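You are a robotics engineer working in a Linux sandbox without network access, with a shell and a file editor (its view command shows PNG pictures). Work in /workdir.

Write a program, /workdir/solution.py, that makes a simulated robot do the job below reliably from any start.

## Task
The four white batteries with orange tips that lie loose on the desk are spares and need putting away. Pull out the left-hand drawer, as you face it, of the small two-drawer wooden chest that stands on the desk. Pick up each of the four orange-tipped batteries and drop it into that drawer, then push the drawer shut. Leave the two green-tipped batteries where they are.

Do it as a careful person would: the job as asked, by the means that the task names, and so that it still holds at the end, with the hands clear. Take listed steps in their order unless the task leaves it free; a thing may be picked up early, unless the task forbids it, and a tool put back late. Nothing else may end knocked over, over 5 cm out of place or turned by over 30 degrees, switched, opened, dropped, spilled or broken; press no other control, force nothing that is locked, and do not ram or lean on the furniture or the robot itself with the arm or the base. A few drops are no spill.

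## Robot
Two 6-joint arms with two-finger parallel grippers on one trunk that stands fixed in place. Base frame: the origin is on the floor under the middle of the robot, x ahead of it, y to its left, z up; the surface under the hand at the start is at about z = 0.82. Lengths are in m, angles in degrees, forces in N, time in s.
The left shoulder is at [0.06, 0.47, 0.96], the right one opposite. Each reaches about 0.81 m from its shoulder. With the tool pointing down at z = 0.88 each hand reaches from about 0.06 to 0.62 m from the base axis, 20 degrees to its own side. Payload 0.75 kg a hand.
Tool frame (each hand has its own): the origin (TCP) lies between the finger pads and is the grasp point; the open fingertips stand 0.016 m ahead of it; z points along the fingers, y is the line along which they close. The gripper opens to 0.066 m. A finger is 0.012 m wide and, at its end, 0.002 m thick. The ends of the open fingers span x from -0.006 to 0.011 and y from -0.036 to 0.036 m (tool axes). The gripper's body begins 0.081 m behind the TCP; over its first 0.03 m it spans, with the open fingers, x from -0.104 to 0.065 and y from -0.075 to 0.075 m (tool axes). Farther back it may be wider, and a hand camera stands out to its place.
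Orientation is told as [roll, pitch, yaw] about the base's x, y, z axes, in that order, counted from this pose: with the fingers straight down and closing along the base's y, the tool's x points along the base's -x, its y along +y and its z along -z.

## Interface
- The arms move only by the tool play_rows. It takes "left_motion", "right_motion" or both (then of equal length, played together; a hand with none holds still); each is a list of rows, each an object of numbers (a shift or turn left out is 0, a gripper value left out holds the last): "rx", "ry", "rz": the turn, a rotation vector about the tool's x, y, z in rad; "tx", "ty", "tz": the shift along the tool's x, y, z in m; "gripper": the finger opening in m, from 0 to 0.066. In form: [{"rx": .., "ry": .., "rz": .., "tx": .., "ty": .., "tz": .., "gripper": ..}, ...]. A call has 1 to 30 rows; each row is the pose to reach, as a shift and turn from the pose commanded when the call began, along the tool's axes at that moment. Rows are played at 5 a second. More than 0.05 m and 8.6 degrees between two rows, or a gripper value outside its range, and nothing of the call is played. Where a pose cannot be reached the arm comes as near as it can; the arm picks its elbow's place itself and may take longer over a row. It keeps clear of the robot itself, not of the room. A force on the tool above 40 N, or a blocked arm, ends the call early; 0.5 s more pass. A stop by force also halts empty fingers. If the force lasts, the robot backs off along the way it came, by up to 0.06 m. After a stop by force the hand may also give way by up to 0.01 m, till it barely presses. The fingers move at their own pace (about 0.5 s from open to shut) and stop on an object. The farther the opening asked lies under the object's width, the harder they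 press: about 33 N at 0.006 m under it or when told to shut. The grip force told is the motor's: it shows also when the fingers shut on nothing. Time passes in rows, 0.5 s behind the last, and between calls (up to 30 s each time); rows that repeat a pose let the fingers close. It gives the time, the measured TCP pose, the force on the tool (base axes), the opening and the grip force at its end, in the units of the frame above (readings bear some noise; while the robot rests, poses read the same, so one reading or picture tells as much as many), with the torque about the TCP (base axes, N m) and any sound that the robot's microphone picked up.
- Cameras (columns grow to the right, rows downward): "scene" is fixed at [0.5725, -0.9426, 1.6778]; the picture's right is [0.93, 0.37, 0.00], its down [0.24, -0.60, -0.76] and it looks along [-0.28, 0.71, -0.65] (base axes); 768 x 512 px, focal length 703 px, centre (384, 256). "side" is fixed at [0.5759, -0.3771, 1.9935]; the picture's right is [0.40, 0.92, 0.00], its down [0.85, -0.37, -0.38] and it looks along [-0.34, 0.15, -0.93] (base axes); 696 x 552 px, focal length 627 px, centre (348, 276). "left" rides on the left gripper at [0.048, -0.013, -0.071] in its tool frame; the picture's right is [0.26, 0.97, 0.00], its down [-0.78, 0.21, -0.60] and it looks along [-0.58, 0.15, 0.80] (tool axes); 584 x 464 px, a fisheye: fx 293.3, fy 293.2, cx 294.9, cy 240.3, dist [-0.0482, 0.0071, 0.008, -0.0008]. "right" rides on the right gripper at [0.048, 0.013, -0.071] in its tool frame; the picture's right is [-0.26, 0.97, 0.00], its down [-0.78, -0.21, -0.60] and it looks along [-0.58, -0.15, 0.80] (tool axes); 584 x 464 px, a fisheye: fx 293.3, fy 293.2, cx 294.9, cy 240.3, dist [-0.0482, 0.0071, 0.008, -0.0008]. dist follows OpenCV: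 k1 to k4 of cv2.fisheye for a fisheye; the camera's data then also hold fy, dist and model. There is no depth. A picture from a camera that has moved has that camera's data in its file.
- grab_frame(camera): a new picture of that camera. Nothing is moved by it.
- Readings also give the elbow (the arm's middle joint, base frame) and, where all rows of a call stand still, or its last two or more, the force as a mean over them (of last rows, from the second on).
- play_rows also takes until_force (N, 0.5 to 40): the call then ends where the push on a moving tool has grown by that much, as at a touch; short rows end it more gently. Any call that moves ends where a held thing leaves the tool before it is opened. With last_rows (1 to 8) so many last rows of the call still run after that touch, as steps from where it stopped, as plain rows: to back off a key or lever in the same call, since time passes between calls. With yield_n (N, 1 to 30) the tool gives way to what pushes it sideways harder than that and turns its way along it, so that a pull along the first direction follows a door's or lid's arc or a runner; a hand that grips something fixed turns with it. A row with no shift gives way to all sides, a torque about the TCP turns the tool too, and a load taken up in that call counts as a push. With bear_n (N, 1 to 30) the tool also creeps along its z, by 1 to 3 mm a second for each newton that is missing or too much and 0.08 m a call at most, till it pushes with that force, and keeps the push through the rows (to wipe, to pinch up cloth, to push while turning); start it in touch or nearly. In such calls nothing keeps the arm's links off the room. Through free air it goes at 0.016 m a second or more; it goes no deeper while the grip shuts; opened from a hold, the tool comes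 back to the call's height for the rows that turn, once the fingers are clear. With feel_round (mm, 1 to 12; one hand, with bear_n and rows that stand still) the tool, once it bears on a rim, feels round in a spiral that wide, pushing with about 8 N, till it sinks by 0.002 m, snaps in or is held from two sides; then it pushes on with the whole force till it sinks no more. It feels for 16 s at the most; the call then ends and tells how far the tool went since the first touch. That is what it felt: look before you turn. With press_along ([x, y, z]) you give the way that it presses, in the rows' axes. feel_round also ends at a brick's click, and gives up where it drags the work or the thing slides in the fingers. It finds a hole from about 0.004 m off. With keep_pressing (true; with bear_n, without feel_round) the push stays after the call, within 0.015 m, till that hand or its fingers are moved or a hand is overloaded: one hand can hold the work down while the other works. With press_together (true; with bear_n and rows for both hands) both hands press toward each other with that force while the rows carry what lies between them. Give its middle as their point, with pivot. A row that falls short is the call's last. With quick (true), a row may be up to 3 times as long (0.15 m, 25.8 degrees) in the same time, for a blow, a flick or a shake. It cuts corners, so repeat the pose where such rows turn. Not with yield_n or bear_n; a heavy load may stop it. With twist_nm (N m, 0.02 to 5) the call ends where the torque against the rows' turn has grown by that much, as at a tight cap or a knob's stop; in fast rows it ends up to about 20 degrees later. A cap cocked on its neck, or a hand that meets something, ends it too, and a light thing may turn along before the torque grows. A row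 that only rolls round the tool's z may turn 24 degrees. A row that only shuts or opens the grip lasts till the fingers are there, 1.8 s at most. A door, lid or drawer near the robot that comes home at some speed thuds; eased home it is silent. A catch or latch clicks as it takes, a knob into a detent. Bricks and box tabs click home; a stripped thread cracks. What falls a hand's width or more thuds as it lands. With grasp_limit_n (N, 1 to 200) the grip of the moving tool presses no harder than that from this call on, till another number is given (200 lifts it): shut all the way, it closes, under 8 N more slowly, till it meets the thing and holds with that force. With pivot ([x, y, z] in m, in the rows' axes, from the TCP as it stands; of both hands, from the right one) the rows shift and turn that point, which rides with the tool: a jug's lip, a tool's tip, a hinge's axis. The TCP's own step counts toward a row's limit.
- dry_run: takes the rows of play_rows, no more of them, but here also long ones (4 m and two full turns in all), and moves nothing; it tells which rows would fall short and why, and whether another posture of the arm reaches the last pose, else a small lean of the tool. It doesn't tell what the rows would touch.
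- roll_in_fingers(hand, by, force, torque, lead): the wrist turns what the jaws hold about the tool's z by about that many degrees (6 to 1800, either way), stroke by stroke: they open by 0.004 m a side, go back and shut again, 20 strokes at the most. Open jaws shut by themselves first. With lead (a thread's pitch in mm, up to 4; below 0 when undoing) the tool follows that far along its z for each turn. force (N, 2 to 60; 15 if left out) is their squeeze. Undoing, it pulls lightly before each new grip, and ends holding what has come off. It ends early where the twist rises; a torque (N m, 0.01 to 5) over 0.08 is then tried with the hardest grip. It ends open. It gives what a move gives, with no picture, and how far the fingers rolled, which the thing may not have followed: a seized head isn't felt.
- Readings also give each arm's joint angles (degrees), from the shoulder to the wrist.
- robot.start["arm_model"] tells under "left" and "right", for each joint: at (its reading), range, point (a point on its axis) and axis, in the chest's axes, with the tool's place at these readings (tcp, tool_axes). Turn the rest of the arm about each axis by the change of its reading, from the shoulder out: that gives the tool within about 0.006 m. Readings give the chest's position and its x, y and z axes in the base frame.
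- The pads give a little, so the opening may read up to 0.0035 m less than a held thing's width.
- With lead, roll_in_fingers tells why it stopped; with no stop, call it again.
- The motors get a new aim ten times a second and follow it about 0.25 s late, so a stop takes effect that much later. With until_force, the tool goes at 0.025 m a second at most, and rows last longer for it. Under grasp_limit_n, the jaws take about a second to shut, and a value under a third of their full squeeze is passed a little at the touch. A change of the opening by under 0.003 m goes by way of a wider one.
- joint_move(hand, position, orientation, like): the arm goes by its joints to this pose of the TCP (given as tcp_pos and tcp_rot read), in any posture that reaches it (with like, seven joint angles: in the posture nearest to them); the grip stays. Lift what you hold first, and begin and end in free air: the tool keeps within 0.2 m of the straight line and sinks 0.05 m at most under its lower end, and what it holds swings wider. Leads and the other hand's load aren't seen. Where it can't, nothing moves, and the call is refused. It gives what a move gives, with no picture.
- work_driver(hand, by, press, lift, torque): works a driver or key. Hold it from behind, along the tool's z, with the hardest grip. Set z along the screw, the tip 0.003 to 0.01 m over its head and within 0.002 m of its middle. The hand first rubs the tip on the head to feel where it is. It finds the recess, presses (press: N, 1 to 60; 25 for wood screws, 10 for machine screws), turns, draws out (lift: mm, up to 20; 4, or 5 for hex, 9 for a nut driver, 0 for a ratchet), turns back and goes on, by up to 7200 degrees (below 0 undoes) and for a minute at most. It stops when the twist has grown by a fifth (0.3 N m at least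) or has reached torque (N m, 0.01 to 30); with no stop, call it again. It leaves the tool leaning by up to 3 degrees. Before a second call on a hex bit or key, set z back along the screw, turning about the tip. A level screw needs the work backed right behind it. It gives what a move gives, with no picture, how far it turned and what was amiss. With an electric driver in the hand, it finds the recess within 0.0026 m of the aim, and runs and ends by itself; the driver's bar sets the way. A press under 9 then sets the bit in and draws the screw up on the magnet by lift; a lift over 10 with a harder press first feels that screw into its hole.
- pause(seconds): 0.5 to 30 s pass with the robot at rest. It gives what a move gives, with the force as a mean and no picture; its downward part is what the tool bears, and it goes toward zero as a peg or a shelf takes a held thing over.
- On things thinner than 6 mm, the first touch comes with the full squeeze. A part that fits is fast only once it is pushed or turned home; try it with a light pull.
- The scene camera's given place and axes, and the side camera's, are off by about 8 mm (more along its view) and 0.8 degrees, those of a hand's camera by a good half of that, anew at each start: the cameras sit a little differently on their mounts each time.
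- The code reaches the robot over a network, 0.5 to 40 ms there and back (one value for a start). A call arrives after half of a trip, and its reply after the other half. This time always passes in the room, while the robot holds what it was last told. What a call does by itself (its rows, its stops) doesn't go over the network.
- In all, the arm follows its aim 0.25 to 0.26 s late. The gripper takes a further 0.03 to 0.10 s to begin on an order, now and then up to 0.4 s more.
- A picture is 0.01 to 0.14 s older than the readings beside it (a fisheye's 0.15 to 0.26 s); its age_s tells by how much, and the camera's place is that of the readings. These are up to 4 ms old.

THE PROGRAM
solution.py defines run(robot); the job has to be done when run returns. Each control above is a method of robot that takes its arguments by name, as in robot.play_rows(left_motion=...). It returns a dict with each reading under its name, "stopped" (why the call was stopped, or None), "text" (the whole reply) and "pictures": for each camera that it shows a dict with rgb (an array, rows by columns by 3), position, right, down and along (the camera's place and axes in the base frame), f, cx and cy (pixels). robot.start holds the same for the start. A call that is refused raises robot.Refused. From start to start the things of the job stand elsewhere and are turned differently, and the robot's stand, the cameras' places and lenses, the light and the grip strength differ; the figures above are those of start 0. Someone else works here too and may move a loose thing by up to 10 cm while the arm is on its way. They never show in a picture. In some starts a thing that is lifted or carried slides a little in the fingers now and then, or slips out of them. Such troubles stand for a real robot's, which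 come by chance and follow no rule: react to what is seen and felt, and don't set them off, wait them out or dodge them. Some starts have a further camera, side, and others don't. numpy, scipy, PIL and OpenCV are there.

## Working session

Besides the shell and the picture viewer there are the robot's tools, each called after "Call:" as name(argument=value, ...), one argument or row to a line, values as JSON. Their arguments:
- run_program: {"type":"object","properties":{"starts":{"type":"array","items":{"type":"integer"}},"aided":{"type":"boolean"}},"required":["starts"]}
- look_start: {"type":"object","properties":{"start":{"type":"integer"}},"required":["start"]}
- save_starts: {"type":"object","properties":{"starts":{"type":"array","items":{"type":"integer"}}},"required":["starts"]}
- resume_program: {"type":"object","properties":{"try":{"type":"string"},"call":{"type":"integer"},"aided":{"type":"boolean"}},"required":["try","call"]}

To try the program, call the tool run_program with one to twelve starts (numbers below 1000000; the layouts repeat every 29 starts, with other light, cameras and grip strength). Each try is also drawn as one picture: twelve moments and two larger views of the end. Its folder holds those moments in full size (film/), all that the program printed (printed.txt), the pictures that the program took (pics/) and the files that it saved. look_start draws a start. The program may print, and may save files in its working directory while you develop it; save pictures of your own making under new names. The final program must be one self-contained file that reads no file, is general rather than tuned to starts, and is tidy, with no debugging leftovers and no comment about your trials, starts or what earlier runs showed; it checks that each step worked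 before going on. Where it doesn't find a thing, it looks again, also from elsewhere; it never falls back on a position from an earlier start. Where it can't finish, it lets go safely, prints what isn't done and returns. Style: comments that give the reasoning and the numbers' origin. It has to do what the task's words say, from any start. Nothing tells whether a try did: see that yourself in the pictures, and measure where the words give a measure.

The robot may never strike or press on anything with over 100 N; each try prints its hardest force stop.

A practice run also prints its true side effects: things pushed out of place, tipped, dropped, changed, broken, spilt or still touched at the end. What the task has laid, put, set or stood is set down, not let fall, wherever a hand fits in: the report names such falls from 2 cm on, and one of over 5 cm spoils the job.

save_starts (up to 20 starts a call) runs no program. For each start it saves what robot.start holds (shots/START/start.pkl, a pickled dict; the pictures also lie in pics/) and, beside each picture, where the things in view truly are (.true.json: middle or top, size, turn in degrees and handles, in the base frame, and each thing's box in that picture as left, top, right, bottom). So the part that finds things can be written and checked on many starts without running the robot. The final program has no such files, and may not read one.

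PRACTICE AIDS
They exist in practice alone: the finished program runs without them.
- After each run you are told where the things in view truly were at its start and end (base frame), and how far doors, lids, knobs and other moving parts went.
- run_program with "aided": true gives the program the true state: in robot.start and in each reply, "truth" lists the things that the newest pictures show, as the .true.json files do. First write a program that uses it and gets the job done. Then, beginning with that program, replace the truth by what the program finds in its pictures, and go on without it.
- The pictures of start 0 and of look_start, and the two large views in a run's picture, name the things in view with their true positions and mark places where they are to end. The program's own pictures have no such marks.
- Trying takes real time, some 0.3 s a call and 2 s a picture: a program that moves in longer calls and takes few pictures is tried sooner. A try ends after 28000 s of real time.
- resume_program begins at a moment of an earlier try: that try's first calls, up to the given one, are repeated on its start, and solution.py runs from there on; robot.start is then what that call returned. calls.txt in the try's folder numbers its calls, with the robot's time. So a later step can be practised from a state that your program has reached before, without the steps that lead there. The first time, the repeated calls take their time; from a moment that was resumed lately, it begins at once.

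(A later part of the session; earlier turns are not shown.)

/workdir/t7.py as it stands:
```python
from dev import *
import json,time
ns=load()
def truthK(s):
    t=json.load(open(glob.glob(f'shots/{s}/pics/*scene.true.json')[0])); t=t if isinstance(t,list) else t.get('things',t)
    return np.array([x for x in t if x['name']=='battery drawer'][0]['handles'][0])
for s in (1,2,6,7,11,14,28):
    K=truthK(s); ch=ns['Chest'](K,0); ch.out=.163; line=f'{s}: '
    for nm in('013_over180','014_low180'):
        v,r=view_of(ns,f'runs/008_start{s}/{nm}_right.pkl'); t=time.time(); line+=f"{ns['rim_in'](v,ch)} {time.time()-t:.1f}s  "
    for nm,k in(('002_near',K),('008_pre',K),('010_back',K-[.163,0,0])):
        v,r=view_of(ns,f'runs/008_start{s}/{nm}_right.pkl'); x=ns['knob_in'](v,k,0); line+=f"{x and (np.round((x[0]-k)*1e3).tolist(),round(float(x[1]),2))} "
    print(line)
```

```bash
cd /workdir && cat src/e_plan.py src/f_arm.py
```

```text
def axes_of(poses):
    """Tool axes for poses (x, y, z, lean towards x, lean towards y, yaw): yawed about the vertical, then leaned."""
    poses = np.atleast_2d(poses)
    lean = Rotation.from_rotvec(np.c_[poses[:, 4], -poses[:, 3], np.zeros(len(poses))], degrees=True)
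    return (lean * Rotation.from_euler("z", poses[:, 5:], degrees=True)).as_matrix() @ np.diag([-1.0, 1.0, -1.0])


def pose_of(tcp, axes):
    z = axes[:, 2]
    lean = direction(heading(z)) * np.degrees(np.arccos(np.clip(-z[2], -1, 1)))
    closing = axes_of(np.r_[tcp, lean, 0])[0].T @ axes[:, 1]
    return np.r_[tcp, lean, np.degrees(np.arctan2(closing[0], closing[1]))]


def backed(poses, length):
    """Poses drawn back along the fingers."""
    poses = np.array(poses, float)
    poses[..., :3] -= length * axes_of(poses)[:, :, 2].reshape(poses[..., :3].shape)
    return poses


def at_height(pose, z):
    return np.r_[pose[:2], z, pose[3:]]


def box_edges(low, high):
    grid = np.array(list(itertools.product(*(np.linspace(a, b, int((b - a) / 0.02) + 2) for a, b in zip(low, high)))))
    return grid[(np.isclose(grid, low) | np.isclose(grid, high)).sum(axis=1) >= 2]


# The gripper's body in tool axes: the rail, the bracket behind it, the camera and the wrist.
BODY = np.vstack([box_edges((-0.02, -0.075, -0.097), (0.02, 0.075, -0.072)),
                  box_edges((-0.112, -0.023, -0.133), (-0.02, 0.023, -0.091)),
                  box_edges((0.02, -0.026, -0.093), (0.065, 0.026, -0.070)),
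                  box_edges((-0.035, -0.03, -0.22), (0.03, 0.03, -0.097))])


class Chest:
    """Where the chest stands (its left knob when shut, and its heading) and how far that drawer is out."""

    def __init__(self, knob, yaw):
        self.yaw = yaw
        self.origin = np.r_[knob[:2] - KNOB[0] * direction(yaw), 0]
        self.out = 0.0

    def point(self, x, y, z=0.0):
        return self.origin + turn_z(self.yaw) @ [x, y, z]

    def local(self, points):
        return (points - self.origin) @ turn_z(self.yaw)

    def room(self, points, out):
        """Distance of points from the carcass, the knobs and a drawer that is so far out."""
        boxes = np.array([((0, -0.288, DESK), (0.46, 0.103, 0.986)),
                          ((-0.02, -0.195, 0.887), (0, -0.175, 0.907)),
                          ((-out - 0.02, -0.01, 0.887), (-out, 0.01, 0.907)),
                          ((-out, -0.084, DESK), (0.015 - out, 0.084, 0.959)),
                          ((-out, -0.0665, DESK), (0, 0.0665, RIM))])
        local = self.local(points)
        return np.min([np.linalg.norm(local - np.clip(local, low, high), axis=-1) for low, high in boxes], axis=0)


def twist(forearm, axes):
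    """The last joint's angle: from the wrist's hinge to the line along which the fingers close."""
    hinge = np.cross(forearm, axes[:, :, 2])
    return np.degrees(np.arctan2((hinge * axes[:, :, 0]).sum(axis=1), (hinge * axes[:, :, 1]).sum(axis=1)))


def posture(shoulder, poses):
    """For each pose: whether the arm reaches it well inside its joints' ranges, and points along its forearm."""
    axes = axes_of(poses)
    wrist = poses[:, :3] - HAND_LENGTH * axes[:, :, 2] - shoulder
    span, level = np.linalg.norm(wrist, axis=1), np.linalg.norm(wrist[:, :2], axis=1)
    rise = np.arctan2(wrist[:, 2], level) + np.arccos(np.minimum(span / (2 * LINK), 1))
    elbow = LINK * np.c_[wrist[:, :2] / level[:, None] * np.cos(rise)[:, None], np.sin(rise)]
    bend = np.degrees(np.arccos(np.clip(((wrist - elbow) * axes[:, :, 2]).sum(axis=1) / LINK, -1, 1)))
    fine = (span < REACH) & (bend > 20) & (bend < 115) & (abs(twist(wrist - elbow, axes)) < 165)
    return fine, shoulder + elbow[:, None] + (wrist - elbow)[:, None] * np.linspace(0, 1, 7)[:, None]


Grasp = collections.namedtuple("Grasp", "pose slide skew room merit")


def plan_grasp(shoulder, cell, chest, out, thorough=True):
    """The best way to grip (or lay down) a battery with the drawer so far out; None if it is out of reach.

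    Leaning along the battery keeps both fingertips on the desk, so it may go far; leaning across it lifts one of
    them. In a tight corner the grip may also sit 1 cm off the middle (slide) and a little askew.
    """
    along, across = direction(cell[2]), direction(cell[2] + 90)
    spread = (-1, 0, 1) if thorough else (0,)
    choices = itertools.product((0, 180), spread, spread, range(-36, 37, 6), range(-18, 19, 6))
    flip, slide, skew, pitch, side = (np.array(list(choices)) * [1, 0.01, 14, 1, 1]).T
    poses = np.c_[cell[:2] + np.outer(slide, along), np.full(len(flip), TOUCH),
                  np.outer(pitch, along) + np.outer(side, across), cell[2] + flip + skew]
    hand = np.vstack([BODY, finger_points(0.05, 1), finger_points(0.05, -1)])
    stages = (poses, backed(poses, HOVER))
    postures = [posture(shoulder, stage) for stage in stages]
    fine = postures[0][0] & postures[1][0]
    if not fine.any():
        return None
    room = np.where(fine, 1.0, -1.0)
    for stage, (_, forearm) in zip(stages, postures):
        points = stage[fine, None, :3] + hand @ axes_of(stage[fine]).transpose(0, 2, 1)
        # Height over flat things on the desk counts double: the fingertips on the desk fix it well.
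        over_desk = 2 * (points[:, :len(BODY), 2].min(axis=1) - DESK - 0.014)
        room[fine] = np.min([room[fine], over_desk, chest.room(points, out).min(axis=1),
                             chest.room(forearm[fine], out).min(axis=1) - 0.04], axis=0)
    # One point of merit for each millimetre of room, up to as much as any error of the arm could use up.
    merit = 1000 * np.minimum(room, 0.05) - (pitch**2 + 4 * side**2 + 4 * skew**2) / 100 - 500 * abs(slide)
    pick = merit.argmax()
    return Grasp(poses[pick], slide[pick], skew[pick], room[pick], merit[pick])


class Trouble(Exception):
    """A step didn't work; the message says which."""


class Arm:
    """One arm: its readings, straight moves, touches and its camera."""

    def __init__(self, job, name):
        self.job, self.name = job, name
        start = job.robot.start
        self.shoulder = np.add(start["arm_model"][name]["point"][1], start["chest position"])
        self.edges, self.mount = [], np.zeros(3)
        self.view_of(start["pictures"][name])

    @property
    def width(self):
        return self.job.reading[self.name + "_width"]

    @property
    def pose(self):
        reading = self.job.reading
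        return pose_of(reading[self.name + "_tcp_pos"], tool_axes(reading[self.name + "_tcp_rot"]))

    def view_of(self, picture):
        tcp, axes = self.pose[:3], axes_of(self.pose)[0]
        view = View(picture)
        # The fingers' edges stay put from picture to picture while the background's wander, so a few are averaged.
        if self.width > WIDE - 0.001 and len(self.edges) < 3:
            self.edges.append(edge_strength(view))
            self.mount = mount_error(view, np.mean(self.edges, axis=0), tcp, axes)
            log(self.name, "mount", self.mount)
        view.place += axes @ self.mount
        for side in (-1, 1):
            view.hide(tcp + finger_points(self.width, side) @ axes.T)
        return view

    def look(self):
        picture = self.job.robot.grab_frame(camera=self.name)["pictures"][self.name]
        view = self.view_of(picture)
        dump(view, self.job)
        return view

    def unwound(self, pose):
        """The same pose, its yaw counted so that a straight way to it doesn't cross the last joint's stop."""
        pose = np.array(pose, float)
        forearm = np.diff(posture(self.shoulder, self.reachable(pose[None]))[1][:, :2], axis=1)[:, 0]
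        middle = heading(forearm)[0] - twist(forearm, axes_of(self.reachable(pose[None])))[0]
        pose[5] = middle + wrapped(pose[5] - middle)
        return pose

    def reachable(self, poses):
        """The poses, with the hand leaned outward as far as it takes to bring the wrist within reach."""
        poses = np.array(poses, float)
        outward = direction(heading(poses[:, :2] - self.shoulder[:2])).T
        for _ in range(140):
            far = np.linalg.norm(backed(poses, HAND_LENGTH)[:, :3] - self.shoulder, axis=1) > REACH + 0.004
            if not far.any():
                break
            poses[far, 3:5] += 0.5 * outward[far]
        return poses

    def go(self, target=None, grip=None, step=0.04, hold=0, **options):
        """Move straight to a pose, then stand still for some rows. Returns why the robot stopped early, or None."""
        start = self.unwound(self.pose)
        line = np.linspace(start, start if target is None else self.unwound(target), 100)
        if target is not None:
            line[1:] = self.reachable(line[1:])
        # Rows are spaced evenly along the way, inside the limits of 0.05 m and 8.6 degrees a row.
        change = np.diff(line, axis=0)
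        cost = np.maximum(np.linalg.norm(change[:, :3], axis=1) / step, np.linalg.norm(change[:, 3:], axis=1) / 7.5)
        cost = np.r_[0, np.cumsum(cost + 1e-6)]
        marks = np.r_[np.linspace(0, cost[-1], int(cost[-1]) + 2), [cost[-1]] * hold]
        path = np.array([np.interp(marks, cost, column) for column in line.T]).T
        for first in range(0, len(path) - 1, 30):
            base, axes = path[first], axes_of(path[first])[0]
            rows = []
            for pose in path[first + 1:first + 31]:
                turn = Rotation.from_matrix(axes.T @ axes_of(pose)[0]).as_rotvec()
                row = dict(zip(("tx", "ty", "tz", "rx", "ry", "rz"), map(float, np.r_[(pose - base)[:3] @ axes, turn])))
                rows.append(row if grip is None else dict(row, gripper=float(grip)))
            self.job.reading = self.job.robot.play_rows(**{self.name + "_motion": rows}, **options)
            self.job.calls += 1
            r = self.job.reading
            log(f"#{self.job.calls} t={r['t']:.1f}", self.name[0], np.round(self.pose, 3), "err", np.round((self.pose - path[-1])[:3] * 1000), "F", r[self.name + "_force"], "w", self.width, options or "", (r["stopped"] or "")[:110], r.get("heard", ""))
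            if self.job.reading["stopped"]:
                return self.job.reading["stopped"]
        return None

    def move(self, target=None, **options):
        """A move through free air, which nothing should stop."""
        stopped = self.go(target, **options)
        if stopped:
            raise Trouble(f"the {self.name} hand was stopped: {stopped}")

    def travel(self, target, **options):
        """Up to where the hand clears the chest, across, and down to the target."""
        if self.pose[2] < TRANSIT - 0.02:
            self.move(at_height(self.pose, TRANSIT))
        if target[2] < TRANSIT:
            self.move(at_height(target, TRANSIT), **options)
        self.move(target, **options)

    def park(self):
        """High up in front of its own shoulder, out of the other arm's way."""
        rest = np.array([0.28, self.shoulder[1], 1.12, 0, 0, 0])
        if distance(self.pose, rest) > 0.05 or self.pose[2] < TRANSIT:
            self.travel(rest, grip=WIDE)

    def land(self, pose):
        """From a hover, let the hand creep along its fingers until it rests lightly on what lies at the pose.

        Creeping goes by the force beyond the joints' friction, which a plain stop on force takes for a touch.
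        """
        ahead = (pose - self.pose)[:3] @ axes_of(pose)[0][:, 2]
        self.move(backed(pose, max(ahead - 0.01, 0)), hold=18, bear_n=3)

    def shut_fingers(self):
        self.move(grip=0.0, hold=2)
        return self.width
```

```bash
cd /workdir && cat src/g_job.py; cat dev.py
```

```text
def same_cell(a, b, within):
    return distance(a, b) < within and abs(wrapped(a[2] - b[2])) < 25


class Job:
    def __init__(self, robot):
        self.robot, self.reading = robot, robot.start
        self.calls = 0
        self.left, self.right = Arm(self, "left"), Arm(self, "right")
        self.chest = None
        self.shut_touch = None
        self.drop_pose = None
        self.cells = []
        self.misses = []
        self.stored = 0

    def other(self, arm):
        return self.left if arm is self.right else self.right

    # The chest and its drawer

    def find_chest(self):
        """Look ahead from just above the chest's height, at places along the desk, until both knobs show."""
        for arm, y in ((self.right, -0.25), (self.right, -0.1), (self.right, -0.42), (self.left, 0.1), (self.left, 0.3)):
            self.other(arm).park()
            for x, z, lean in ((0.28, TRANSIT, 52), (0.24, 1.08, 42)):
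                arm.travel(np.array([x, y, z, lean, 0, 0]), grip=WIDE, hold=1)
                found = chest_in(arm.look())
                log("chest", found and (np.round(found[0], 3), heading(found[1][:, 0]), found[2]))
                if found and found[2] > 0.75:
                    self.chest = Chest(found[0], heading(found[1][:, 0]))
                    return
        raise Trouble("the chest was not found")

    def knob_pose(self, knob):
        """The fingers to either side of the knob, leaning so that the hand's body stays well above the desk."""
        return np.r_[knob, KNOB_LEAN * direction(self.chest.yaw), self.chest.yaw]

    def meet_front(self):
        """Bring the open fingers round the knob, by sight, until their tips are on the drawer's front."""
        arm, chest = self.right, self.chest
        self.left.park()
        knob = chest.point(KNOB[0] - chest.out, 0, KNOB[2])
        arm.travel(backed(self.knob_pose(knob), 0.10), grip=WIDE, hold=1)
        for _ in range(5):
            seen = knob_in(arm.look(), knob, chest.yaw)
            log("knob", seen)
            if seen is None:
                raise Trouble("the drawer's knob was not where it was expected")
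            knob = seen[0]
            miss = (backed(self.knob_pose(knob), HOVER) - arm.pose)[:3] @ axes_of(arm.pose)[0]
            if np.hypot(*miss[:2]) < 0.004 and abs(miss[2]) < 0.02:
                break
            arm.move(backed(self.knob_pose(knob), HOVER), hold=1)
        return self.knob_pose(knob)

    def open_drawer(self):
        arm, chest = self.right, self.chest
        at_knob = self.meet_front()
        arm.land(at_knob)
        touch = arm.pose
        if not 0.015 < arm.shut_fingers() < 0.025:
            self.leave_front()
            raise Trouble("the fingers missed the drawer's knob")
        gripped = arm.pose
        if chest.out == 0:
            self.shut_touch = touch
        # The hand gives way sideways, so the runners decide the exact direction.
        pull = np.r_[-(TRAVEL + 0.004 - chest.out) * direction(chest.yaw), 0, 0, 0, 0]
        arm.go(gripped + pull, step=0.01, yield_n=4)
        way = (gripped - arm.pose)[:2]
        held = arm.width > 0.012
        log("pulled", way, heading(way), held)
        if held and np.linalg.norm(way) > 0.1:
            out = chest.out + np.linalg.norm(way)
            self.chest = chest = Chest(arm.pose[:2] + out * direction(heading(way)), heading(way))
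            chest.out = out
        self.leave_front()
        if chest.out < TRAVEL - 0.02:
            raise Trouble("the drawer did not come out")
        self.find_drop_pose()

    def leave_front(self):
        self.right.go(grip=WIDE, hold=2)
        self.right.move(backed(self.right.pose, HOVER))

    def find_drop_pose(self):
        """Centre the empty hand over the open drawer by sight, in the posture in which it will come with a battery.

        It is turned half round, so that the long bracket on the gripper points away from the chest.
        """
        arm, chest = self.right, self.chest
        middle = chest.point(0.073 - chest.out, 0)
        shift = np.zeros(3)
        for height in (TRANSIT, 0.985):
            pose = np.r_[middle + shift + height * UP, 0, 0, chest.yaw + 180]
            if height == TRANSIT:
                arm.travel(pose, hold=1)
            else:
                arm.move(pose, hold=1)
            shift = rim_in(arm.look(), chest)
            log("rim", shift)
            if shift is None:
                raise Trouble("the open drawer does not show from above")
            shift[2] = np.clip(shift[2], -0.012, 0.012)
        self.drop_pose = np.r_[middle + shift + DROP_HEIGHT * UP, 0, 0, chest.yaw + 180]

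    def shut_drawer(self):
        arm, chest = self.right, self.chest
        at_knob = self.meet_front()
        arm.move(backed(at_knob, 0.004), step=0.01)
        ahead = np.r_[direction(chest.yaw), 0, 0, 0, 0]

        def left_to_go():
            return (self.shut_touch - arm.pose) @ ahead

        arm.go(arm.pose + (left_to_go() - 0.03) * ahead, step=0.01)
        for force in (15, 25, 30):
            met = arm.go(arm.pose + (left_to_go() + 0.02) * ahead, step=0.002, until_force=force)
            if left_to_go() < 0.008:
                break
        rest = left_to_go()
        log("shut", met, rest)
        self.leave_front()
        chest.out = 0.0 if met and rest < 0.008 else max(rest, 0.008)
        if chest.out:
            raise Trouble("the drawer did not shut")

    # Finding the batteries

    def note(self, seen, within):
        """Add sighted batteries to the known ones; another camera may place the same one some centimetres off."""
        known = list(self.cells)
        for cell in seen:
            twin = min((other for other in known if same_cell(cell, other, within)),
                       key=lambda other: distance(cell, other), default=None)
            if twin is not None:
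                known = [other for other in known if other is not twin]
            elif sum(same_cell(cell, miss, 0.05) for miss in self.misses) < 2:
                self.cells.append(cell)

    def views_of_desk(self):
        """The fixed cameras, then the hands from more and more places, as long as the caller asks."""
        self.left.park()
        self.right.park()
        for camera in ("side", "scene"):
            if camera in self.robot.start["pictures"]:
                view = View(self.robot.grab_frame(camera=camera)["pictures"][camera])
                dump(view, self)
                yield view
        for arm, x, y, lean, yaw in ((self.left, -0.16, 0.30, 0, -15), (self.right, -0.17, 0.10, 0, 15),
                                     (self.left, -0.05, 0.25, 15, -15), (self.right, -0.17, -0.2, 0, 15),
                                     (self.left, -0.14, 0.60, 0, -15), (self.left, -0.13, 0.2, 0, -100),
                                     (self.right, -0.13, -0.45, 0, 15)):
            self.other(arm).park()
            arm.travel(np.r_[self.chest.point(x, y, 1.12), lean, 0, self.chest.yaw + yaw], grip=WIDE, hold=1)
            yield arm.look()

    def survey(self, enough):
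        """List the batteries on the desk afresh, from as many views as it takes to find enough of them."""
        self.cells = []
        for view in self.views_of_desk():
            seen = cells_in(view, np.array([0.4, 0.0]), 0.8)
            log("survey", [np.round(c, 3).tolist() for c in seen])
            self.note([cell for cell in seen if self.within_reach(cell)], 0.07)
            if len(self.cells) >= enough:
                break

    def within_reach(self, cell):
        x, y, _ = self.chest.local(np.r_[cell[:2], 0])
        on_chest = x > 0.01 and -0.288 < y < 0.103
        in_drawer = x > -self.chest.out and abs(y) < 0.07
        return not on_chest and not in_drawer and min(distance(cell, arm.shoulder) for arm in (self.left, self.right)) < 0.72

    def sight(self, arm, cell, within):
        """Look for a known battery with a hand's camera. Returns it as now seen, with its neighbours."""
        seen = [other for other in cells_in(arm.look(), cell, within + 0.1) if self.within_reach(other)]
        log("sight", np.round(cell, 3), [np.round(c, 3).tolist() for c in seen])
        # Alike in place and heading is best; a battery that has been moved may have been turned as well.
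        seen.sort(key=lambda other: distance(cell, other) + 0.04 * (abs(wrapped(cell[2] - other[2])) > 25))
        return (seen[0], seen[1:]) if seen and distance(cell, seen[0]) < within else (None, [])

    # Handling the batteries

    def grasps(self, cell, out):
        found = {arm: plan_grasp(arm.shoulder, cell, self.chest, out) for arm in (self.right, self.left)}
        return {arm: grasp for arm, grasp in found.items() if grasp}

    def best_grasp(self, cell, out):
        """The arm for a battery and its grasp. Only the right hand gets down into the drawer, so it is favoured."""
        grasps = self.grasps(cell, out)
        return max(grasps.items(), key=lambda item: item[1].merit + 18 * (item[0] is self.right and out > 0 and item[1].room > 0.035),
                   default=(None, None))

    def descend(self, arm, pose, room, **options):
        """Down to a pose near the desk: briskly where there is room, else by feel from the chest's height on."""
        if room < 0.04:
            arm.move(at_height(pose, arm.pose[2] - 0.025), **options)
            if arm.go(pose, until_force=22):
                raise Trouble(f"the {arm.name} hand touched something on its way down")
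        arm.move(pose, hold=1, **options)

    def pick(self, arm, cell, grasp):
        """Pick a battery up. Returns the grasp used, or None if the batteries have to be considered anew."""
        self.other(arm).park()
        arm.travel(at_height(backed(grasp.pose, HOVER), TRANSIT), grip=WIDE, hold=1)
        seen, neighbours = self.sight(arm, cell, 0.13)
        self.cells = [other for other in self.cells if other is not cell]
        if seen is None:
            self.misses.append(cell)
            return None
        cell = seen
        grasp = plan_grasp(arm.shoulder, cell, self.chest, self.chest.out)
        log("grasp", grasp and (np.round(grasp.pose, 3), grasp[1:]))
        if grasp is None or grasp.room < 0.02:
            self.cells.append(cell)
            return None
        opening = opening_for(cell, neighbours)
        hover = backed(grasp.pose, HOVER)
        if np.linalg.norm((arm.unwound(hover) - arm.unwound(arm.pose))[3:]) > 20 or grasp.room < 0.06:
            arm.move(at_height(hover, TRANSIT))
        self.descend(arm, hover, grasp.room, grip=opening)
        pose = grasp.pose.copy()
        for _ in range(4):
            cell, _ = self.sight(arm, cell, 0.04)
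            if cell is None:
                return None
            pose[:2] = cell[:2] + grasp.slide * direction(cell[2])
            pose[5] += (cell[2] + grasp.skew - pose[5] + 90) % 180 - 90
            miss = (pose - arm.pose)[:3] @ axes_of(pose)[0]
            log("miss", miss)
            if abs(miss[0]) < 0.008 and abs(miss[1]) < 0.005:
                break
            arm.move(backed(pose, HOVER), hold=1)
        arm.land(pose)
        arm.shut_fingers()
        if not holds_cell(arm):
            arm.go(grip=opening, hold=2)
            arm.move(backed(arm.pose, HOVER))
            self.cells.append(cell)
            raise Trouble("the fingers missed a battery")
        self.carry(arm, backed(arm.pose, HOVER), step=0.02)
        return grasp

    def carry(self, arm, pose, **options):
        arm.move(pose, **options)
        if not holds_cell(arm):
            raise Trouble("a battery slipped out of the fingers")

    def free_spot(self, arm):
        """Where this arm should lay a battery so that the right hand can take it with the drawer open."""
        chest = self.chest
        self.other(arm).park()
        middle = chest.point(-0.19, 0.22)
        arm.travel(np.r_[chest.point(-0.21, 0.22, 1.06), 0, 0, chest.yaw + (-15 if arm is self.left else 15)], grip=WIDE, hold=1)
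        view = arm.look()
        plan, margin = bare_margin(view, middle)
        best = (-np.inf, None)
        for x, y in itertools.product(np.arange(-0.28, -0.09, 0.015), np.arange(0.14, 0.42, 0.02)):
            place = chest.point(x, y)[:2]
            free = plan.at(margin, place[None])[0]
            if free < 0.04 or any(distance(place, cell) < 0.06 for cell in self.cells):
                continue
            # Lying in line with the right arm, the battery lets that hand lean out for it.
            spot = np.r_[place, heading(place - self.right.shoulder[:2])]
            lay = plan_grasp(arm.shoulder, spot, chest, chest.out, False)
            if lay is None:
                continue
            take = plan_grasp(self.right.shoulder, spot, chest, TRAVEL, False)
            later = take.merit if take else -np.inf
            if chest.out == 0:
                again = plan_grasp(self.left.shoulder, spot, chest, TRAVEL, False)
                later = max(later, again.merit - 20 if again else -np.inf)
            merit = min(lay.merit, later) + 500 * min(free, 0.07)
            if merit > best[0]:
                best = (merit, spot, lay, free)
        log("spot", best[0], best[1], best[-1])
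        if best[1] is None:
            raise Trouble("there is no free place on the desk to pass a battery on")
        return best[1:3]

    def shift_cell(self, arm, cell, grasp):
        """Move a battery to a free place from which it can go into the drawer."""
        spot, lay = self.free_spot(arm)
        grasp = self.pick(arm, cell, grasp)
        if grasp is None:
            return
        hover = backed(lay.pose, HOVER)
        hand = np.vstack([BODY, finger_points(0.014, 1), finger_points(0.014, -1)])
        way = np.linspace(arm.unwound(arm.pose), arm.unwound(hover), 20)
        room = self.chest.room(way[:, None, :3] + hand @ axes_of(way).transpose(0, 2, 1), self.chest.out).min()
        log("way", room)
        if room < min(0.04, grasp.room - 0.003):
            self.carry(arm, at_height(arm.pose, TRANSIT))
            self.carry(arm, at_height(hover, TRANSIT))
        self.carry(arm, hover)
        arm.land(lay.pose)
        self.let_go(arm)
        arm.move(backed(arm.pose, HOVER), step=0.02)
        self.cells.append(spot)

    def let_go(self, arm):
        arm.move(grip=0.03, hold=2)

    def store_cell(self, cell, grasp):
        arm = self.right
        if self.pick(arm, cell, grasp) is None:
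            return
        self.carry(arm, at_height(arm.pose, TRANSIT))
        self.carry(arm, np.r_[self.drop_pose[:2], TRANSIT, 0, 0, arm.pose[5]])
        self.carry(arm, at_height(self.drop_pose, TRANSIT))
        self.carry(arm, at_height(self.drop_pose, 0.975))
        arm.go(self.drop_pose, until_force=20)
        if not holds_cell(arm):
            raise Trouble("a battery slipped out of the fingers")
        arm.move(grip=0.026, hold=2)
        self.stored += 1
        arm.move(at_height(arm.pose, TRANSIT), step=0.03)

    def make_room(self):
        """Move, while the drawer is still shut, any battery that it would leave too little room to pick up."""
        for _ in range(8):
            for cell in self.cells:
                (arm, now), (_, then) = self.best_grasp(cell, 0), self.best_grasp(cell, TRAVEL)
                if now and then.room < 0.04 and now.merit > then.merit + 5:
                    self.attempt(self.shift_cell, arm, cell, now)
                    break
            else:
                return

    def attempt(self, step, *arguments):
        """Run a step; if it goes wrong, say so and bring the hands to where anything can follow."""
        try:
            step(*arguments)
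            return True
        except Trouble as trouble:
            print("Trying again:", trouble)
            log("TROUBLE", trouble)
            return False

    def run(self):
        self.find_chest()
        self.survey(WANTED)
        self.make_room()
        self.open_drawer()
        for _ in range(24):
            if self.stored == WANTED:
                break
            if not self.cells:
                self.survey(WANTED - self.stored)
            if not self.cells:
                break
            choices = [(cell, *self.best_grasp(cell, self.chest.out)) for cell in self.cells]
            choices = [choice for choice in choices if choice[1]]
            cell, arm, grasp = max(choices, key=lambda c: c[2].merit + 100 * (c[1] is self.right))
            log("next", cell, arm.name, grasp.room, grasp.merit)
            if arm is self.right:
                self.attempt(self.store_cell, cell, grasp)
            else:
                self.attempt(self.shift_cell, arm, cell, grasp)
        self.shut_drawer()
        self.right.park()
        print("stored", self.stored, "t", self.reading["t"], "calls", self.calls)


def holds_cell(arm):
    """A 14 mm battery reads 12 to 13 mm between the pads, and more while it sits askew."""
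    return 0.009 < arm.width < 0.021


def opening_for(cell, neighbours):
    """Wide enough to forgive a centimetre of error, but so that a finger comes down short of the next battery."""
    opening = 0.05
    for other in neighbours:
        points = other[:2] + np.outer(np.linspace(-0.025, 0.025, 11), direction(other[2])) - cell[:2]
        beside = abs(points @ direction(cell[2])) < 0.022
        opening = min([opening, *abs(points[beside] @ direction(cell[2] + 90))])
    return max(opening, 0.03)


def dump(view, job):
    import pickle
    job.calls += 1
    log(f"#{job.calls} picture")
    state = dict(vars(view), rgb=view.rgb.astype(np.uint8))
    pickle.dump((state, job.chest and vars(job.chest)), open(f"v{job.calls:03d}.pkl", "wb"))


def run(robot):
    Job(robot).run()
import glob, pickle, numpy as np, cv2, os
def load(*parts):
    ns={'open':lambda *a:open('/dev/null','w')}
    src=''.join(open(f).read() for f in sorted(glob.glob('/workdir/src/*.py')) if not parts or os.path.basename(f)[0] in parts)
    exec(compile(src,'sol','exec'),ns); return ns
def view_of(ns,f):
    r=pickle.load(open(f,'rb')); cam,p=list(r['pictures'].items())[0]; st=r['state']; fingers=()
    if cam in('left','right'):
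        R=ns['tool_axes'](st[cam+'_tcp_rot']); T=np.array(st[cam+'_tcp_pos'])
        fingers=[T+ns['finger_points'](st[cam+'_width'],s)@R.T for s in(-1,1)]
    v=ns['View'](p)
    for f in fingers: v.hide(f)
    return v,r
def sheet(ims,nc,out):
    H=max(i.shape[0] for i in ims); W=max(i.shape[1] for i in ims)
    ims=[np.pad(i,((0,H-i.shape[0]),(0,W-i.shape[1]),(0,0))) for i in ims]
    while len(ims)%nc: ims.append(ims[0]*0)
    cv2.imwrite(out,np.vstack([np.hstack(ims[i:i+nc]) for i in range(0,len(ims),nc)]))
def bgr(v,g=.6): return np.ascontiguousarray((255*(v.rgb[...,::-1]/255)**g).astype(np.uint8))
def saved(ns,f):
    st,ch=pickle.load(open(f,'rb')); v=ns['View'].__new__(ns['View']); v.__dict__.update(st); v.rgb=v.rgb.astype(np.float32); c=None
    if ch: c=ns['Chest'].__new__(ns['Chest']); c.__dict__.update(ch)
    return v,c
```

```bash
cd /workdir && cat runs/010_start1/log.txt | cut -c1-210 | head -120; cat t9.py
```

```text
left mount [0.0015, -0.0033, 0.0006]
right mount [-0.0018, -0.0051, -0.0006]
#1 t=2.4 l [0.28, 0.471, 1.12, -0.8, -0.7, 0.005] err [-0.0, 1.0, -0.0] F [9.9, 0.1, 8.2] w 0.0659   
#2 t=5.2 r [0.278, -0.254, 1.026, 52.019, -0.736, 0.673] err [-2.0, -4.0, -4.0] F [-1.7, -11.2, -3.3] w 0.0659   
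right mount [-0.0015, -0.0054, -0.0009]
#3 picture
chest (array([ 0.44 , -0.114,  0.894]), np.float64(-0.47679580792934156), np.float64(1.0))
#4 t=7.3 r [0.28, -0.466, 1.117, 0.5, 0.9, 0.004] err [-0.0, 4.0, -3.0] F [-7.7, 0.8, -10.1] w 0.0659   
#5 picture
survey [[0.292, 0.327, 56.0], [0.284, 0.175, 224.0], [0.373, 0.323, 282.0], [0.259, 0.04, 124.0]]
#6 t=12.1 r [0.363, -0.118, 1.026, 49.299, -1.499, -0.28] err [0.0, -5.0, -4.0] F [-4.9, -13.4, -0.5] w 0.0659   
#7 t=13.2 r [0.366, -0.108, 0.968, 50.307, -0.0, -0.83] err [3.0, 5.0, 7.0] F [1.1, 3.6, 5.2] w 0.0659   
right mount [-0.0021, -0.0054, -0.0006]
#8 picture
knob (array([ 0.43985395, -0.11752958,  0.88743965]), np.float64(1.0))
#9 t=14.7 r [0.404, -0.116, 0.916, 50.101, -0.069, -0.413] err [-2.0, 2.0, 0.0] F [0.3, 1.7, 4.8] w 0.0659   
#10 picture
knob (array([ 0.44231669, -0.12221981,  0.88956222]), np.float64(1.0))
#11 t=15.7 r [0.409, -0.122, 0.913, 49.895, -0.804, -0.586] err [1.0, -0.0, -5.0] F [2.5, 7.1, 2.5] w 0.0659   
#12 picture
knob (array([ 0.44262494, -0.12267256,  0.8903498 ]), np.float64(1.0))
#13 t=16.8 r [0.408, -0.123, 0.912, 49.61, -0.953, 0.261] err [-0.0, -1.0, -7.0] F [3.7, 6.6, -3.4] w 0.0659   
#14 picture
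knob (array([ 0.44299266, -0.12275323,  0.89007833]), np.float64(1.0))
#15 t=17.9 r [0.408, -0.123, 0.915, 49.7, -0.623, -0.124] err [-0.0, -1.0, -4.0] F [6.0, 15.1, -4.2] w 0.0659   
#16 picture
knob (array([ 0.44260601, -0.12278101,  0.89075587]), np.float64(1.0))
#17 t=22.4 r [0.438, -0.126, 0.905, 50.612, 0.161, -0.885] err [20.0, -3.0, -7.0] F [-8.5, -12.2, 2.0] w 0.0659 {'bear_n': 3}  
#18 t=23.9 r [0.438, -0.122, 0.905, 50.525, 0.61, -0.957] err [-0.0, 3.0, 0.0] F [-4.0, -7.3, 2.0] w 0.0218   
#19 t=27.9 r [0.278, -0.123, 0.903, 51.493, -0.954, -1.459] err [9.0, -2.0, -2.0] F [5.5, 5.8, 1.1] w 0.0218 {'yield_n': 4}  
pulled [0.1595, 0.0008] 0.2874 True
#20 t=29.4 r [0.273, -0.121, 0.901, 51.103, -0.421, -1.118] err [-5.0, 2.0, -2.0] F [2.1, 7.4, -2.2] w 0.0659   
#21 t=30.4 r [0.238, -0.123, 0.923, 50.995, -0.763, -0.695] err [-0.0, -2.0, -6.0] F [1.4, 3.6, -7.9] w 0.0659   
#22 t=31.6 r [0.238, -0.123, 1.028, 50.995, -0.865, -0.486] err [-0.0, -1.0, -2.0] F [0.9, -0.3, -8.3] w 0.0659   
#23 t=37.5 r [0.364, -0.124, 1.041, -0.208, 1.499, -179.703] err [-2.0, -1.0, 11.0] F [-13.2, -15.0, -8.5] w 0.0659   
#24 picture
rim [-0.024, 0.01, 0.0]
#25 t=39.5 r [0.345, -0.11, 0.988, -0.203, 0.599, -179.701] err [2.0, 3.0, 3.0] F [3.2, 4.0, 6.4] w 0.0659   
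#26 picture
rim [0.01, 0.006, -0.004]
next [0.2835, 0.1753, 224.0] right 0.0544 39.56
#27 t=42.2 r [0.344, -0.112, 1.018, -0.597, -0.404, -179.598] err [-1.0, -2.0, -12.0] F [-6.0, -9.4, -7.6] w 0.0659   
#28 t=46.7 r [0.271, 0.157, 1.036, 19.721, 30.958, 44.389] err [1.0, 1.0, 6.0] F [3.3, 14.4, 8.0] w 0.0659   
#29 picture
sight [0.284, 0.175, 224.0] [[0.301, 0.347, 52.0], [0.379, 0.333, 270.0]]
next [0.2591, 0.0395, 124.0] right 0.0439 39.1933
#30 t=50.6 r [0.248, 0.05, 1.014, 18.861, -2.016, 123.664] err [0.0, 1.0, -16.0] F [2.0, 6.8, -3.1] w 0.0659   
#31 picture
sight [0.259, 0.04, 124.0] [[0.294, 0.182, 226.0], [0.262, 0.044, 120.0]]
grasp (array([ 2.5700e-01,  5.3000e-02,  8.3600e-01,  1.1196e+01, -7.3920e+00,
        1.2000e+02]), (np.float64(0.01), np.float64(0.0), np.float64(0.04876939683869041), np.float64(40.88939683869041)))
#32 t=52.0 r [0.246, 0.058, 1.026, 15.114, 2.879, 120.762] err [-2.0, -0.0, -4.0] F [-1.2, -0.4, -7.1] w 0.0659   
#33 t=53.5 r [0.251, 0.066, 0.903, 11.656, -4.688, 119.578] err [3.0, 8.0, 23.0] F [-8.6, -31.0, -4.6] w 0.0499   
#34 picture
sight [0.262, 0.044, 120.0] [[0.261, 0.039, 120.0]]
miss [0.0048, 0.0115, 0.0687]
#35 t=54.6 r [0.246, 0.051, 0.864, 10.64, -8.524, 120.157] err [-1.0, -2.0, -15.0] F [8.0, 28.1, 0.8] w 0.0499   
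#36 picture
sight [0.261, 0.039, 120.0] [[0.262, 0.036, 120.0]]
miss [0.0043, -0.0029, 0.0304]
#37 t=59.0 r [0.255, 0.046, 0.838, 11.431, -6.429, 120.364] err [3.0, -1.0, -18.0] F [0.3, 12.5, 8.1] w 0.0507 {'bear_n': 3}  
#38 t=60.3 r [0.26, 0.046, 0.838, 11.738, -5.987, 119.804] err [5.0, 0.0, 0.0] F [-2.7, -7.4, 2.1] w 0.0129   
#39 t=61.5 r [0.251, 0.047, 0.862, 11.355, -7.921, 119.858] err [0.0, -4.0, -19.0] F [-0.9, -7.9, -6.4] w 0.0129   
#40 t=63.0 r [0.251, 0.047, 1.026, 14.306, 0.875, 119.813] err [-1.0, -0.0, -4.0] F [0.2, -1.4, -7.5] w 0.0121   
#41 t=64.8 r [0.379, -0.116, 1.035, 0.011, 1.389, 119.793] err [2.0, 0.0, 5.0] F [7.6, 9.0, 0.3] w 0.0121   
#42 t=67.2 r [0.376, -0.117, 1.034, -0.198, 0.701, 179.799] err [-0.0, -0.0, 4.0] F [8.9, 9.0, 1.4] w 0.0121   
#43 t=68.1 r [0.376, -0.117, 0.979, 0.398, 0.205, -179.299] err [-0.0, -1.0, 4.0] F [10.1, 9.9, 3.0] w 0.0121   
#44 t=72.0 r [0.376, -0.116, 0.905, 0.887, 0.913, -179.193] err [-0.0, 1.0, 9.0] F [2.8, 2.6, 5.7] w 0.0121 {'until_force': 20}  
#45 t=73.3 r [0.376, -0.116, 0.902, 0.695, 0.606, -179.496] err [-1.0, -0.0, -3.0] F [3.7, 2.6, 4.6] w 0.0261   
#46 t=74.9 r [0.376, -0.116, 1.01, -0.693, -1.005, -179.594] err [0.0, 0.0, -20.0] F [-2.5, -1.0, -8.8] w 0.0261   
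next [0.2916, 0.3266, 56.0] left 0.144 50.0
#47 t=80.8 r [0.282, -0.473, 1.122, 0.47, 2.107, 0.809] err [2.0, -3.0, 2.0] F [4.5, 0.7, -2.3] w 0.0659   
#48 t=83.6 l [0.244, 0.098, 1.054, 0.227, 0.871, -14.6] err [2.0, 2.0, -6.0] F [-6.6, 14.9, -8.7] w 0.0659   
left mount [0.0018, -0.0036, 0.0006]
#49 picture
spot 84.2025 [0.2473, 0.0768, 71.0839] 0.069125004
#50 t=88.2 l [0.292, 0.323, 1.027, -0.665, 0.091, 55.598] err [1.0, -4.0, -3.0] F [10.3, -7.3, 4.4] w 0.0659   
left mount [0.0015, -0.0036, 0.0003]
#51 picture
sight [0.292, 0.327, 56.0] [[0.475, 0.48, 132.0], [0.292, 0.308, 58.0], [0.372, 0.31, 288.0]]
grasp (array([ 0.292,  0.308,  0.836,  0.   ,  0.   , 58.   ]), (np.float64(0.0), np.float64(0.0), np.float64(0.14400000000000016), np.float64(50.0)))
#52 t=90.1 l [0.294, 0.308, 0.889, 1.019, -0.634, 58.1] err [2.0, -0.0, 8.0] F [2.2, -0.7, 7.4] w 0.0499   
#53 picture
sight [0.292, 0.308, 58.0] [[0.297, 0.317, 60.0]]
miss [-0.0091, 0.0023, 0.0534]
#54 t=91.2 l [0.296, 0.316, 0.881, 0.173, -0.1, 59.9] err [-1.0, -1.0, 0.0] F [0.8, -1.3, 5.7] w 0.0499   
#55 picture
sight [0.297, 0.317, 60.0] [[0.299, 0.317, 60.0]]
miss [-0.0027, -0.0013, 0.0453]
#56 t=95.6 l [0.299, 0.317, 0.851, -0.174, 0.099, 60.3] err [0.0, 0.0, -20.0] F [2.2, -2.5, 6.9] w 0.0499 {'bear_n': 3}  
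#57 t=97.1 l [0.299, 0.319, 0.85, -0.261, 0.149, 60.3] err [0.0, 2.0, -1.0] F [1.1, 0.3, 4.2] w 0.0   
#58 t=98.5 l [0.299, 0.318, 0.85, -0.174, 0.099, 60.3] err [-0.0, -0.0, -0.0] F [2.4, -2.7, 6.0] w 0.0499   
#59 t=99.4 l [0.296, 0.322, 0.886, -1.303, 0.743, 60.3] err [-3.0, 3.0, -9.0] F [-0.5, -0.8, -9.5] w 0.0499   
TROUBLE the fingers missed a battery
next [0.3728, 0.3234, 282.0] left 0.144 50.0
#60 t=101.2 l [0.295, 0.32, 1.026, -1.34, 0.88, 60.301] err [-1.0, -1.0, -4.0] F [1.1, -0.8, -8.2] w 0.0499   
#61 t=104.1 l [0.243, 0.098, 1.072, 0.701, -0.488, -14.302] err [1.0, 1.0, 12.0] F [-6.6, 14.6, -9.3] w 0.0659   
#62 picture
spot 84.5901 [0.2473, 0.0768, 71.0839] 0.0699003
#63 t=108.6 l [0.376, 0.32, 1.025, -0.669, 0.269, -78.198] err [3.0, -4.0, -5.0] F [10.8, -5.7, 5.7] w 0.0659   
#64 picture
sight [0.373, 0.323, 282.0] [[0.491, 0.44, 252.0], [0.292, 0.298, 58.0], [0.377, 0.299, 288.0]]
grasp (array([  0.377,   0.299,   0.836,   0.   ,   0.   , 288.   ]), (np.float64(0.0), np.float64(0.0), np.float64(0.14399999999999993), np.float64(50.0)))
#65 t=110.4 l [0.381, 0.3, 0.888, 1.159, -0.683, -72.492] err [4.0, 1.0, 6.0] F [1.9, -0.2, 6.5] w 0.0499   
#66 picture
sight [0.377, 0.299, 288.0] [[0.38, 0.308, 288.0]]
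miss [0.008, 0.0016, 0.0515]
#67 t=111.5 l [0.38, 0.304, 0.882, 0.252, -0.128, -71.8] err [-0.0, -3.0, 0.0] F [1.2, -1.2, 3.1] w 0.0499   
#68 picture
sight [0.38, 0.308, 288.0] [[0.296, 0.305, 60.0], [0.38, 0.308, 288.0]]
miss [0.0033, 0.0016, 0.0455]
#69 t=115.9 l [0.379, 0.309, 0.85, -0.253, 0.127, -71.7] err [-1.0, 1.0, -21.0] F [2.3, -1.9, 5.5] w 0.0499 {'bear_n': 3}  
#70 t=117.5 l [0.38, 0.309, 0.85, -0.063, 0.19, -71.7] err [1.0, 0.0, 1.0] F [1.8, -0.4, 9.9] w 0.0   
#71 t=119.0 l [0.38, 0.31, 0.849, -0.315, 0.318, -71.799] err [-1.0, 0.0, -2.0] F [0.0, 0.7, 4.5] w 0.0503   
#72 t=120.0 l [0.376, 0.312, 0.878, -2.147, 1.396, -71.672] err [-4.0, 3.0, -15.0] F [-1.3, 0.2, -8.8] w 0.0503   
TROUBLE the fingers missed a battery
next [0.2987, 0.3171, 60.0] left 0.144 50.0
#73 t=121.7 l [0.374, 0.313, 1.031, -1.992, 1.234, -71.576] err [-1.0, 1.0, 1.0] F [0.5, 1.3, -7.6] w 0.0503   
#74 t=124.0 l [0.24, 0.099, 1.07, 1.394, -0.589, -15.303] err [-2.0, 2.0, 10.0] F [-6.1, 13.9, -8.9] w 0.0659   
#75 picture
from dev import *
import json
src=''.join(open(f).read() for f in sorted(glob.glob('src/*.py')))
src=src.replace("    return poses[pick], in_view and capped and slim and wood.sum() >= 6","""    DBG[:]=[orangeness(cap), orangeness(cap)-orangeness(around[[0,5,10]]).max(), cap[0], paler[pick].min(), around[:5,2].mean(), around[5:10,2].mean(), around[10,2], around[11,2], wood.sum(), np.ptp(colours[pick,1:5,2]), orangeness(colours[pick,1:5]).max(), orangeness(around).max(), np.ptp(around[:5,2]),np.ptp(around[5:10,2])]
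    return poses[pick], in_view and capped and slim and wood.sum() >= 6""").replace("            cells.append(cell)\n    return cells","            cells.append(cell); ALL.append((cell,list(DBG)))\n    return cells")
ns={'open':lambda *a:open('/dev/null','w'),'DBG':[],'ALL':[]}; exec(src,ns)
for f in ('runs/010_start1/v024.pkl','runs/010_start1/v026.pkl'): print(ns['rim_in'](*saved(ns,f)))
exec(open('t7.py').read().split('for s in')[0].split('ns=load()')[1])
for s in (1,2,6,7,11,14,28):
    K=truthK(s); ch=ns['Chest'](K,0); ch.out=.163; print(s,[ns['rim_in'](view_of(ns,f'runs/008_start{s}/{nm}_right.pkl')[0],ch) for nm in('013_over180','014_low180')])
X=[];Y=[];T=[]
def add(tag,v,K):
    ns['ALL'].clear(); ns['cells_in'](v,np.array([.4,.1]),.55)
    for c,d in ns['ALL']: X.append(d); Y.append(c[0]<K[0]+.015 and c[1]<K[1]+.52); T.append((tag,c.round(2)))
for f in sorted(glob.glob('runs/010_start1/v*.pkl')): add(f[-7:],saved(ns,f)[0],truthK(1))
for s in range(29):
    st=pickle.load(open(f'shots/{s}/start.pkl','rb'))
    for cam,p in st['pictures'].items(): add(f'{s}{cam}',ns['View'](p),truthK(s))
    for f in sorted(glob.glob(f'runs/008_start{s}/*.pkl')): add(f[9:],view_of(ns,f)[0],truthK(s))
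X=np.array(X);Y=np.array(Y); np.set_printoptions(precision=2,suppress=True,linewidth=170)
print('orange alone capR palemin fl1 fl2 endcap endtail wood ptpbody bodyorange aroundorange ptp1 ptp2'); print(Y.sum()); print(np.percentile(X[Y],[0,1,5,50,95,99,100],axis=0))
for t,x in list(zip([t for t,y in zip(T,Y) if not y],X[~Y]))[-16:]: print(x,*t)
print((~Y).sum())
```

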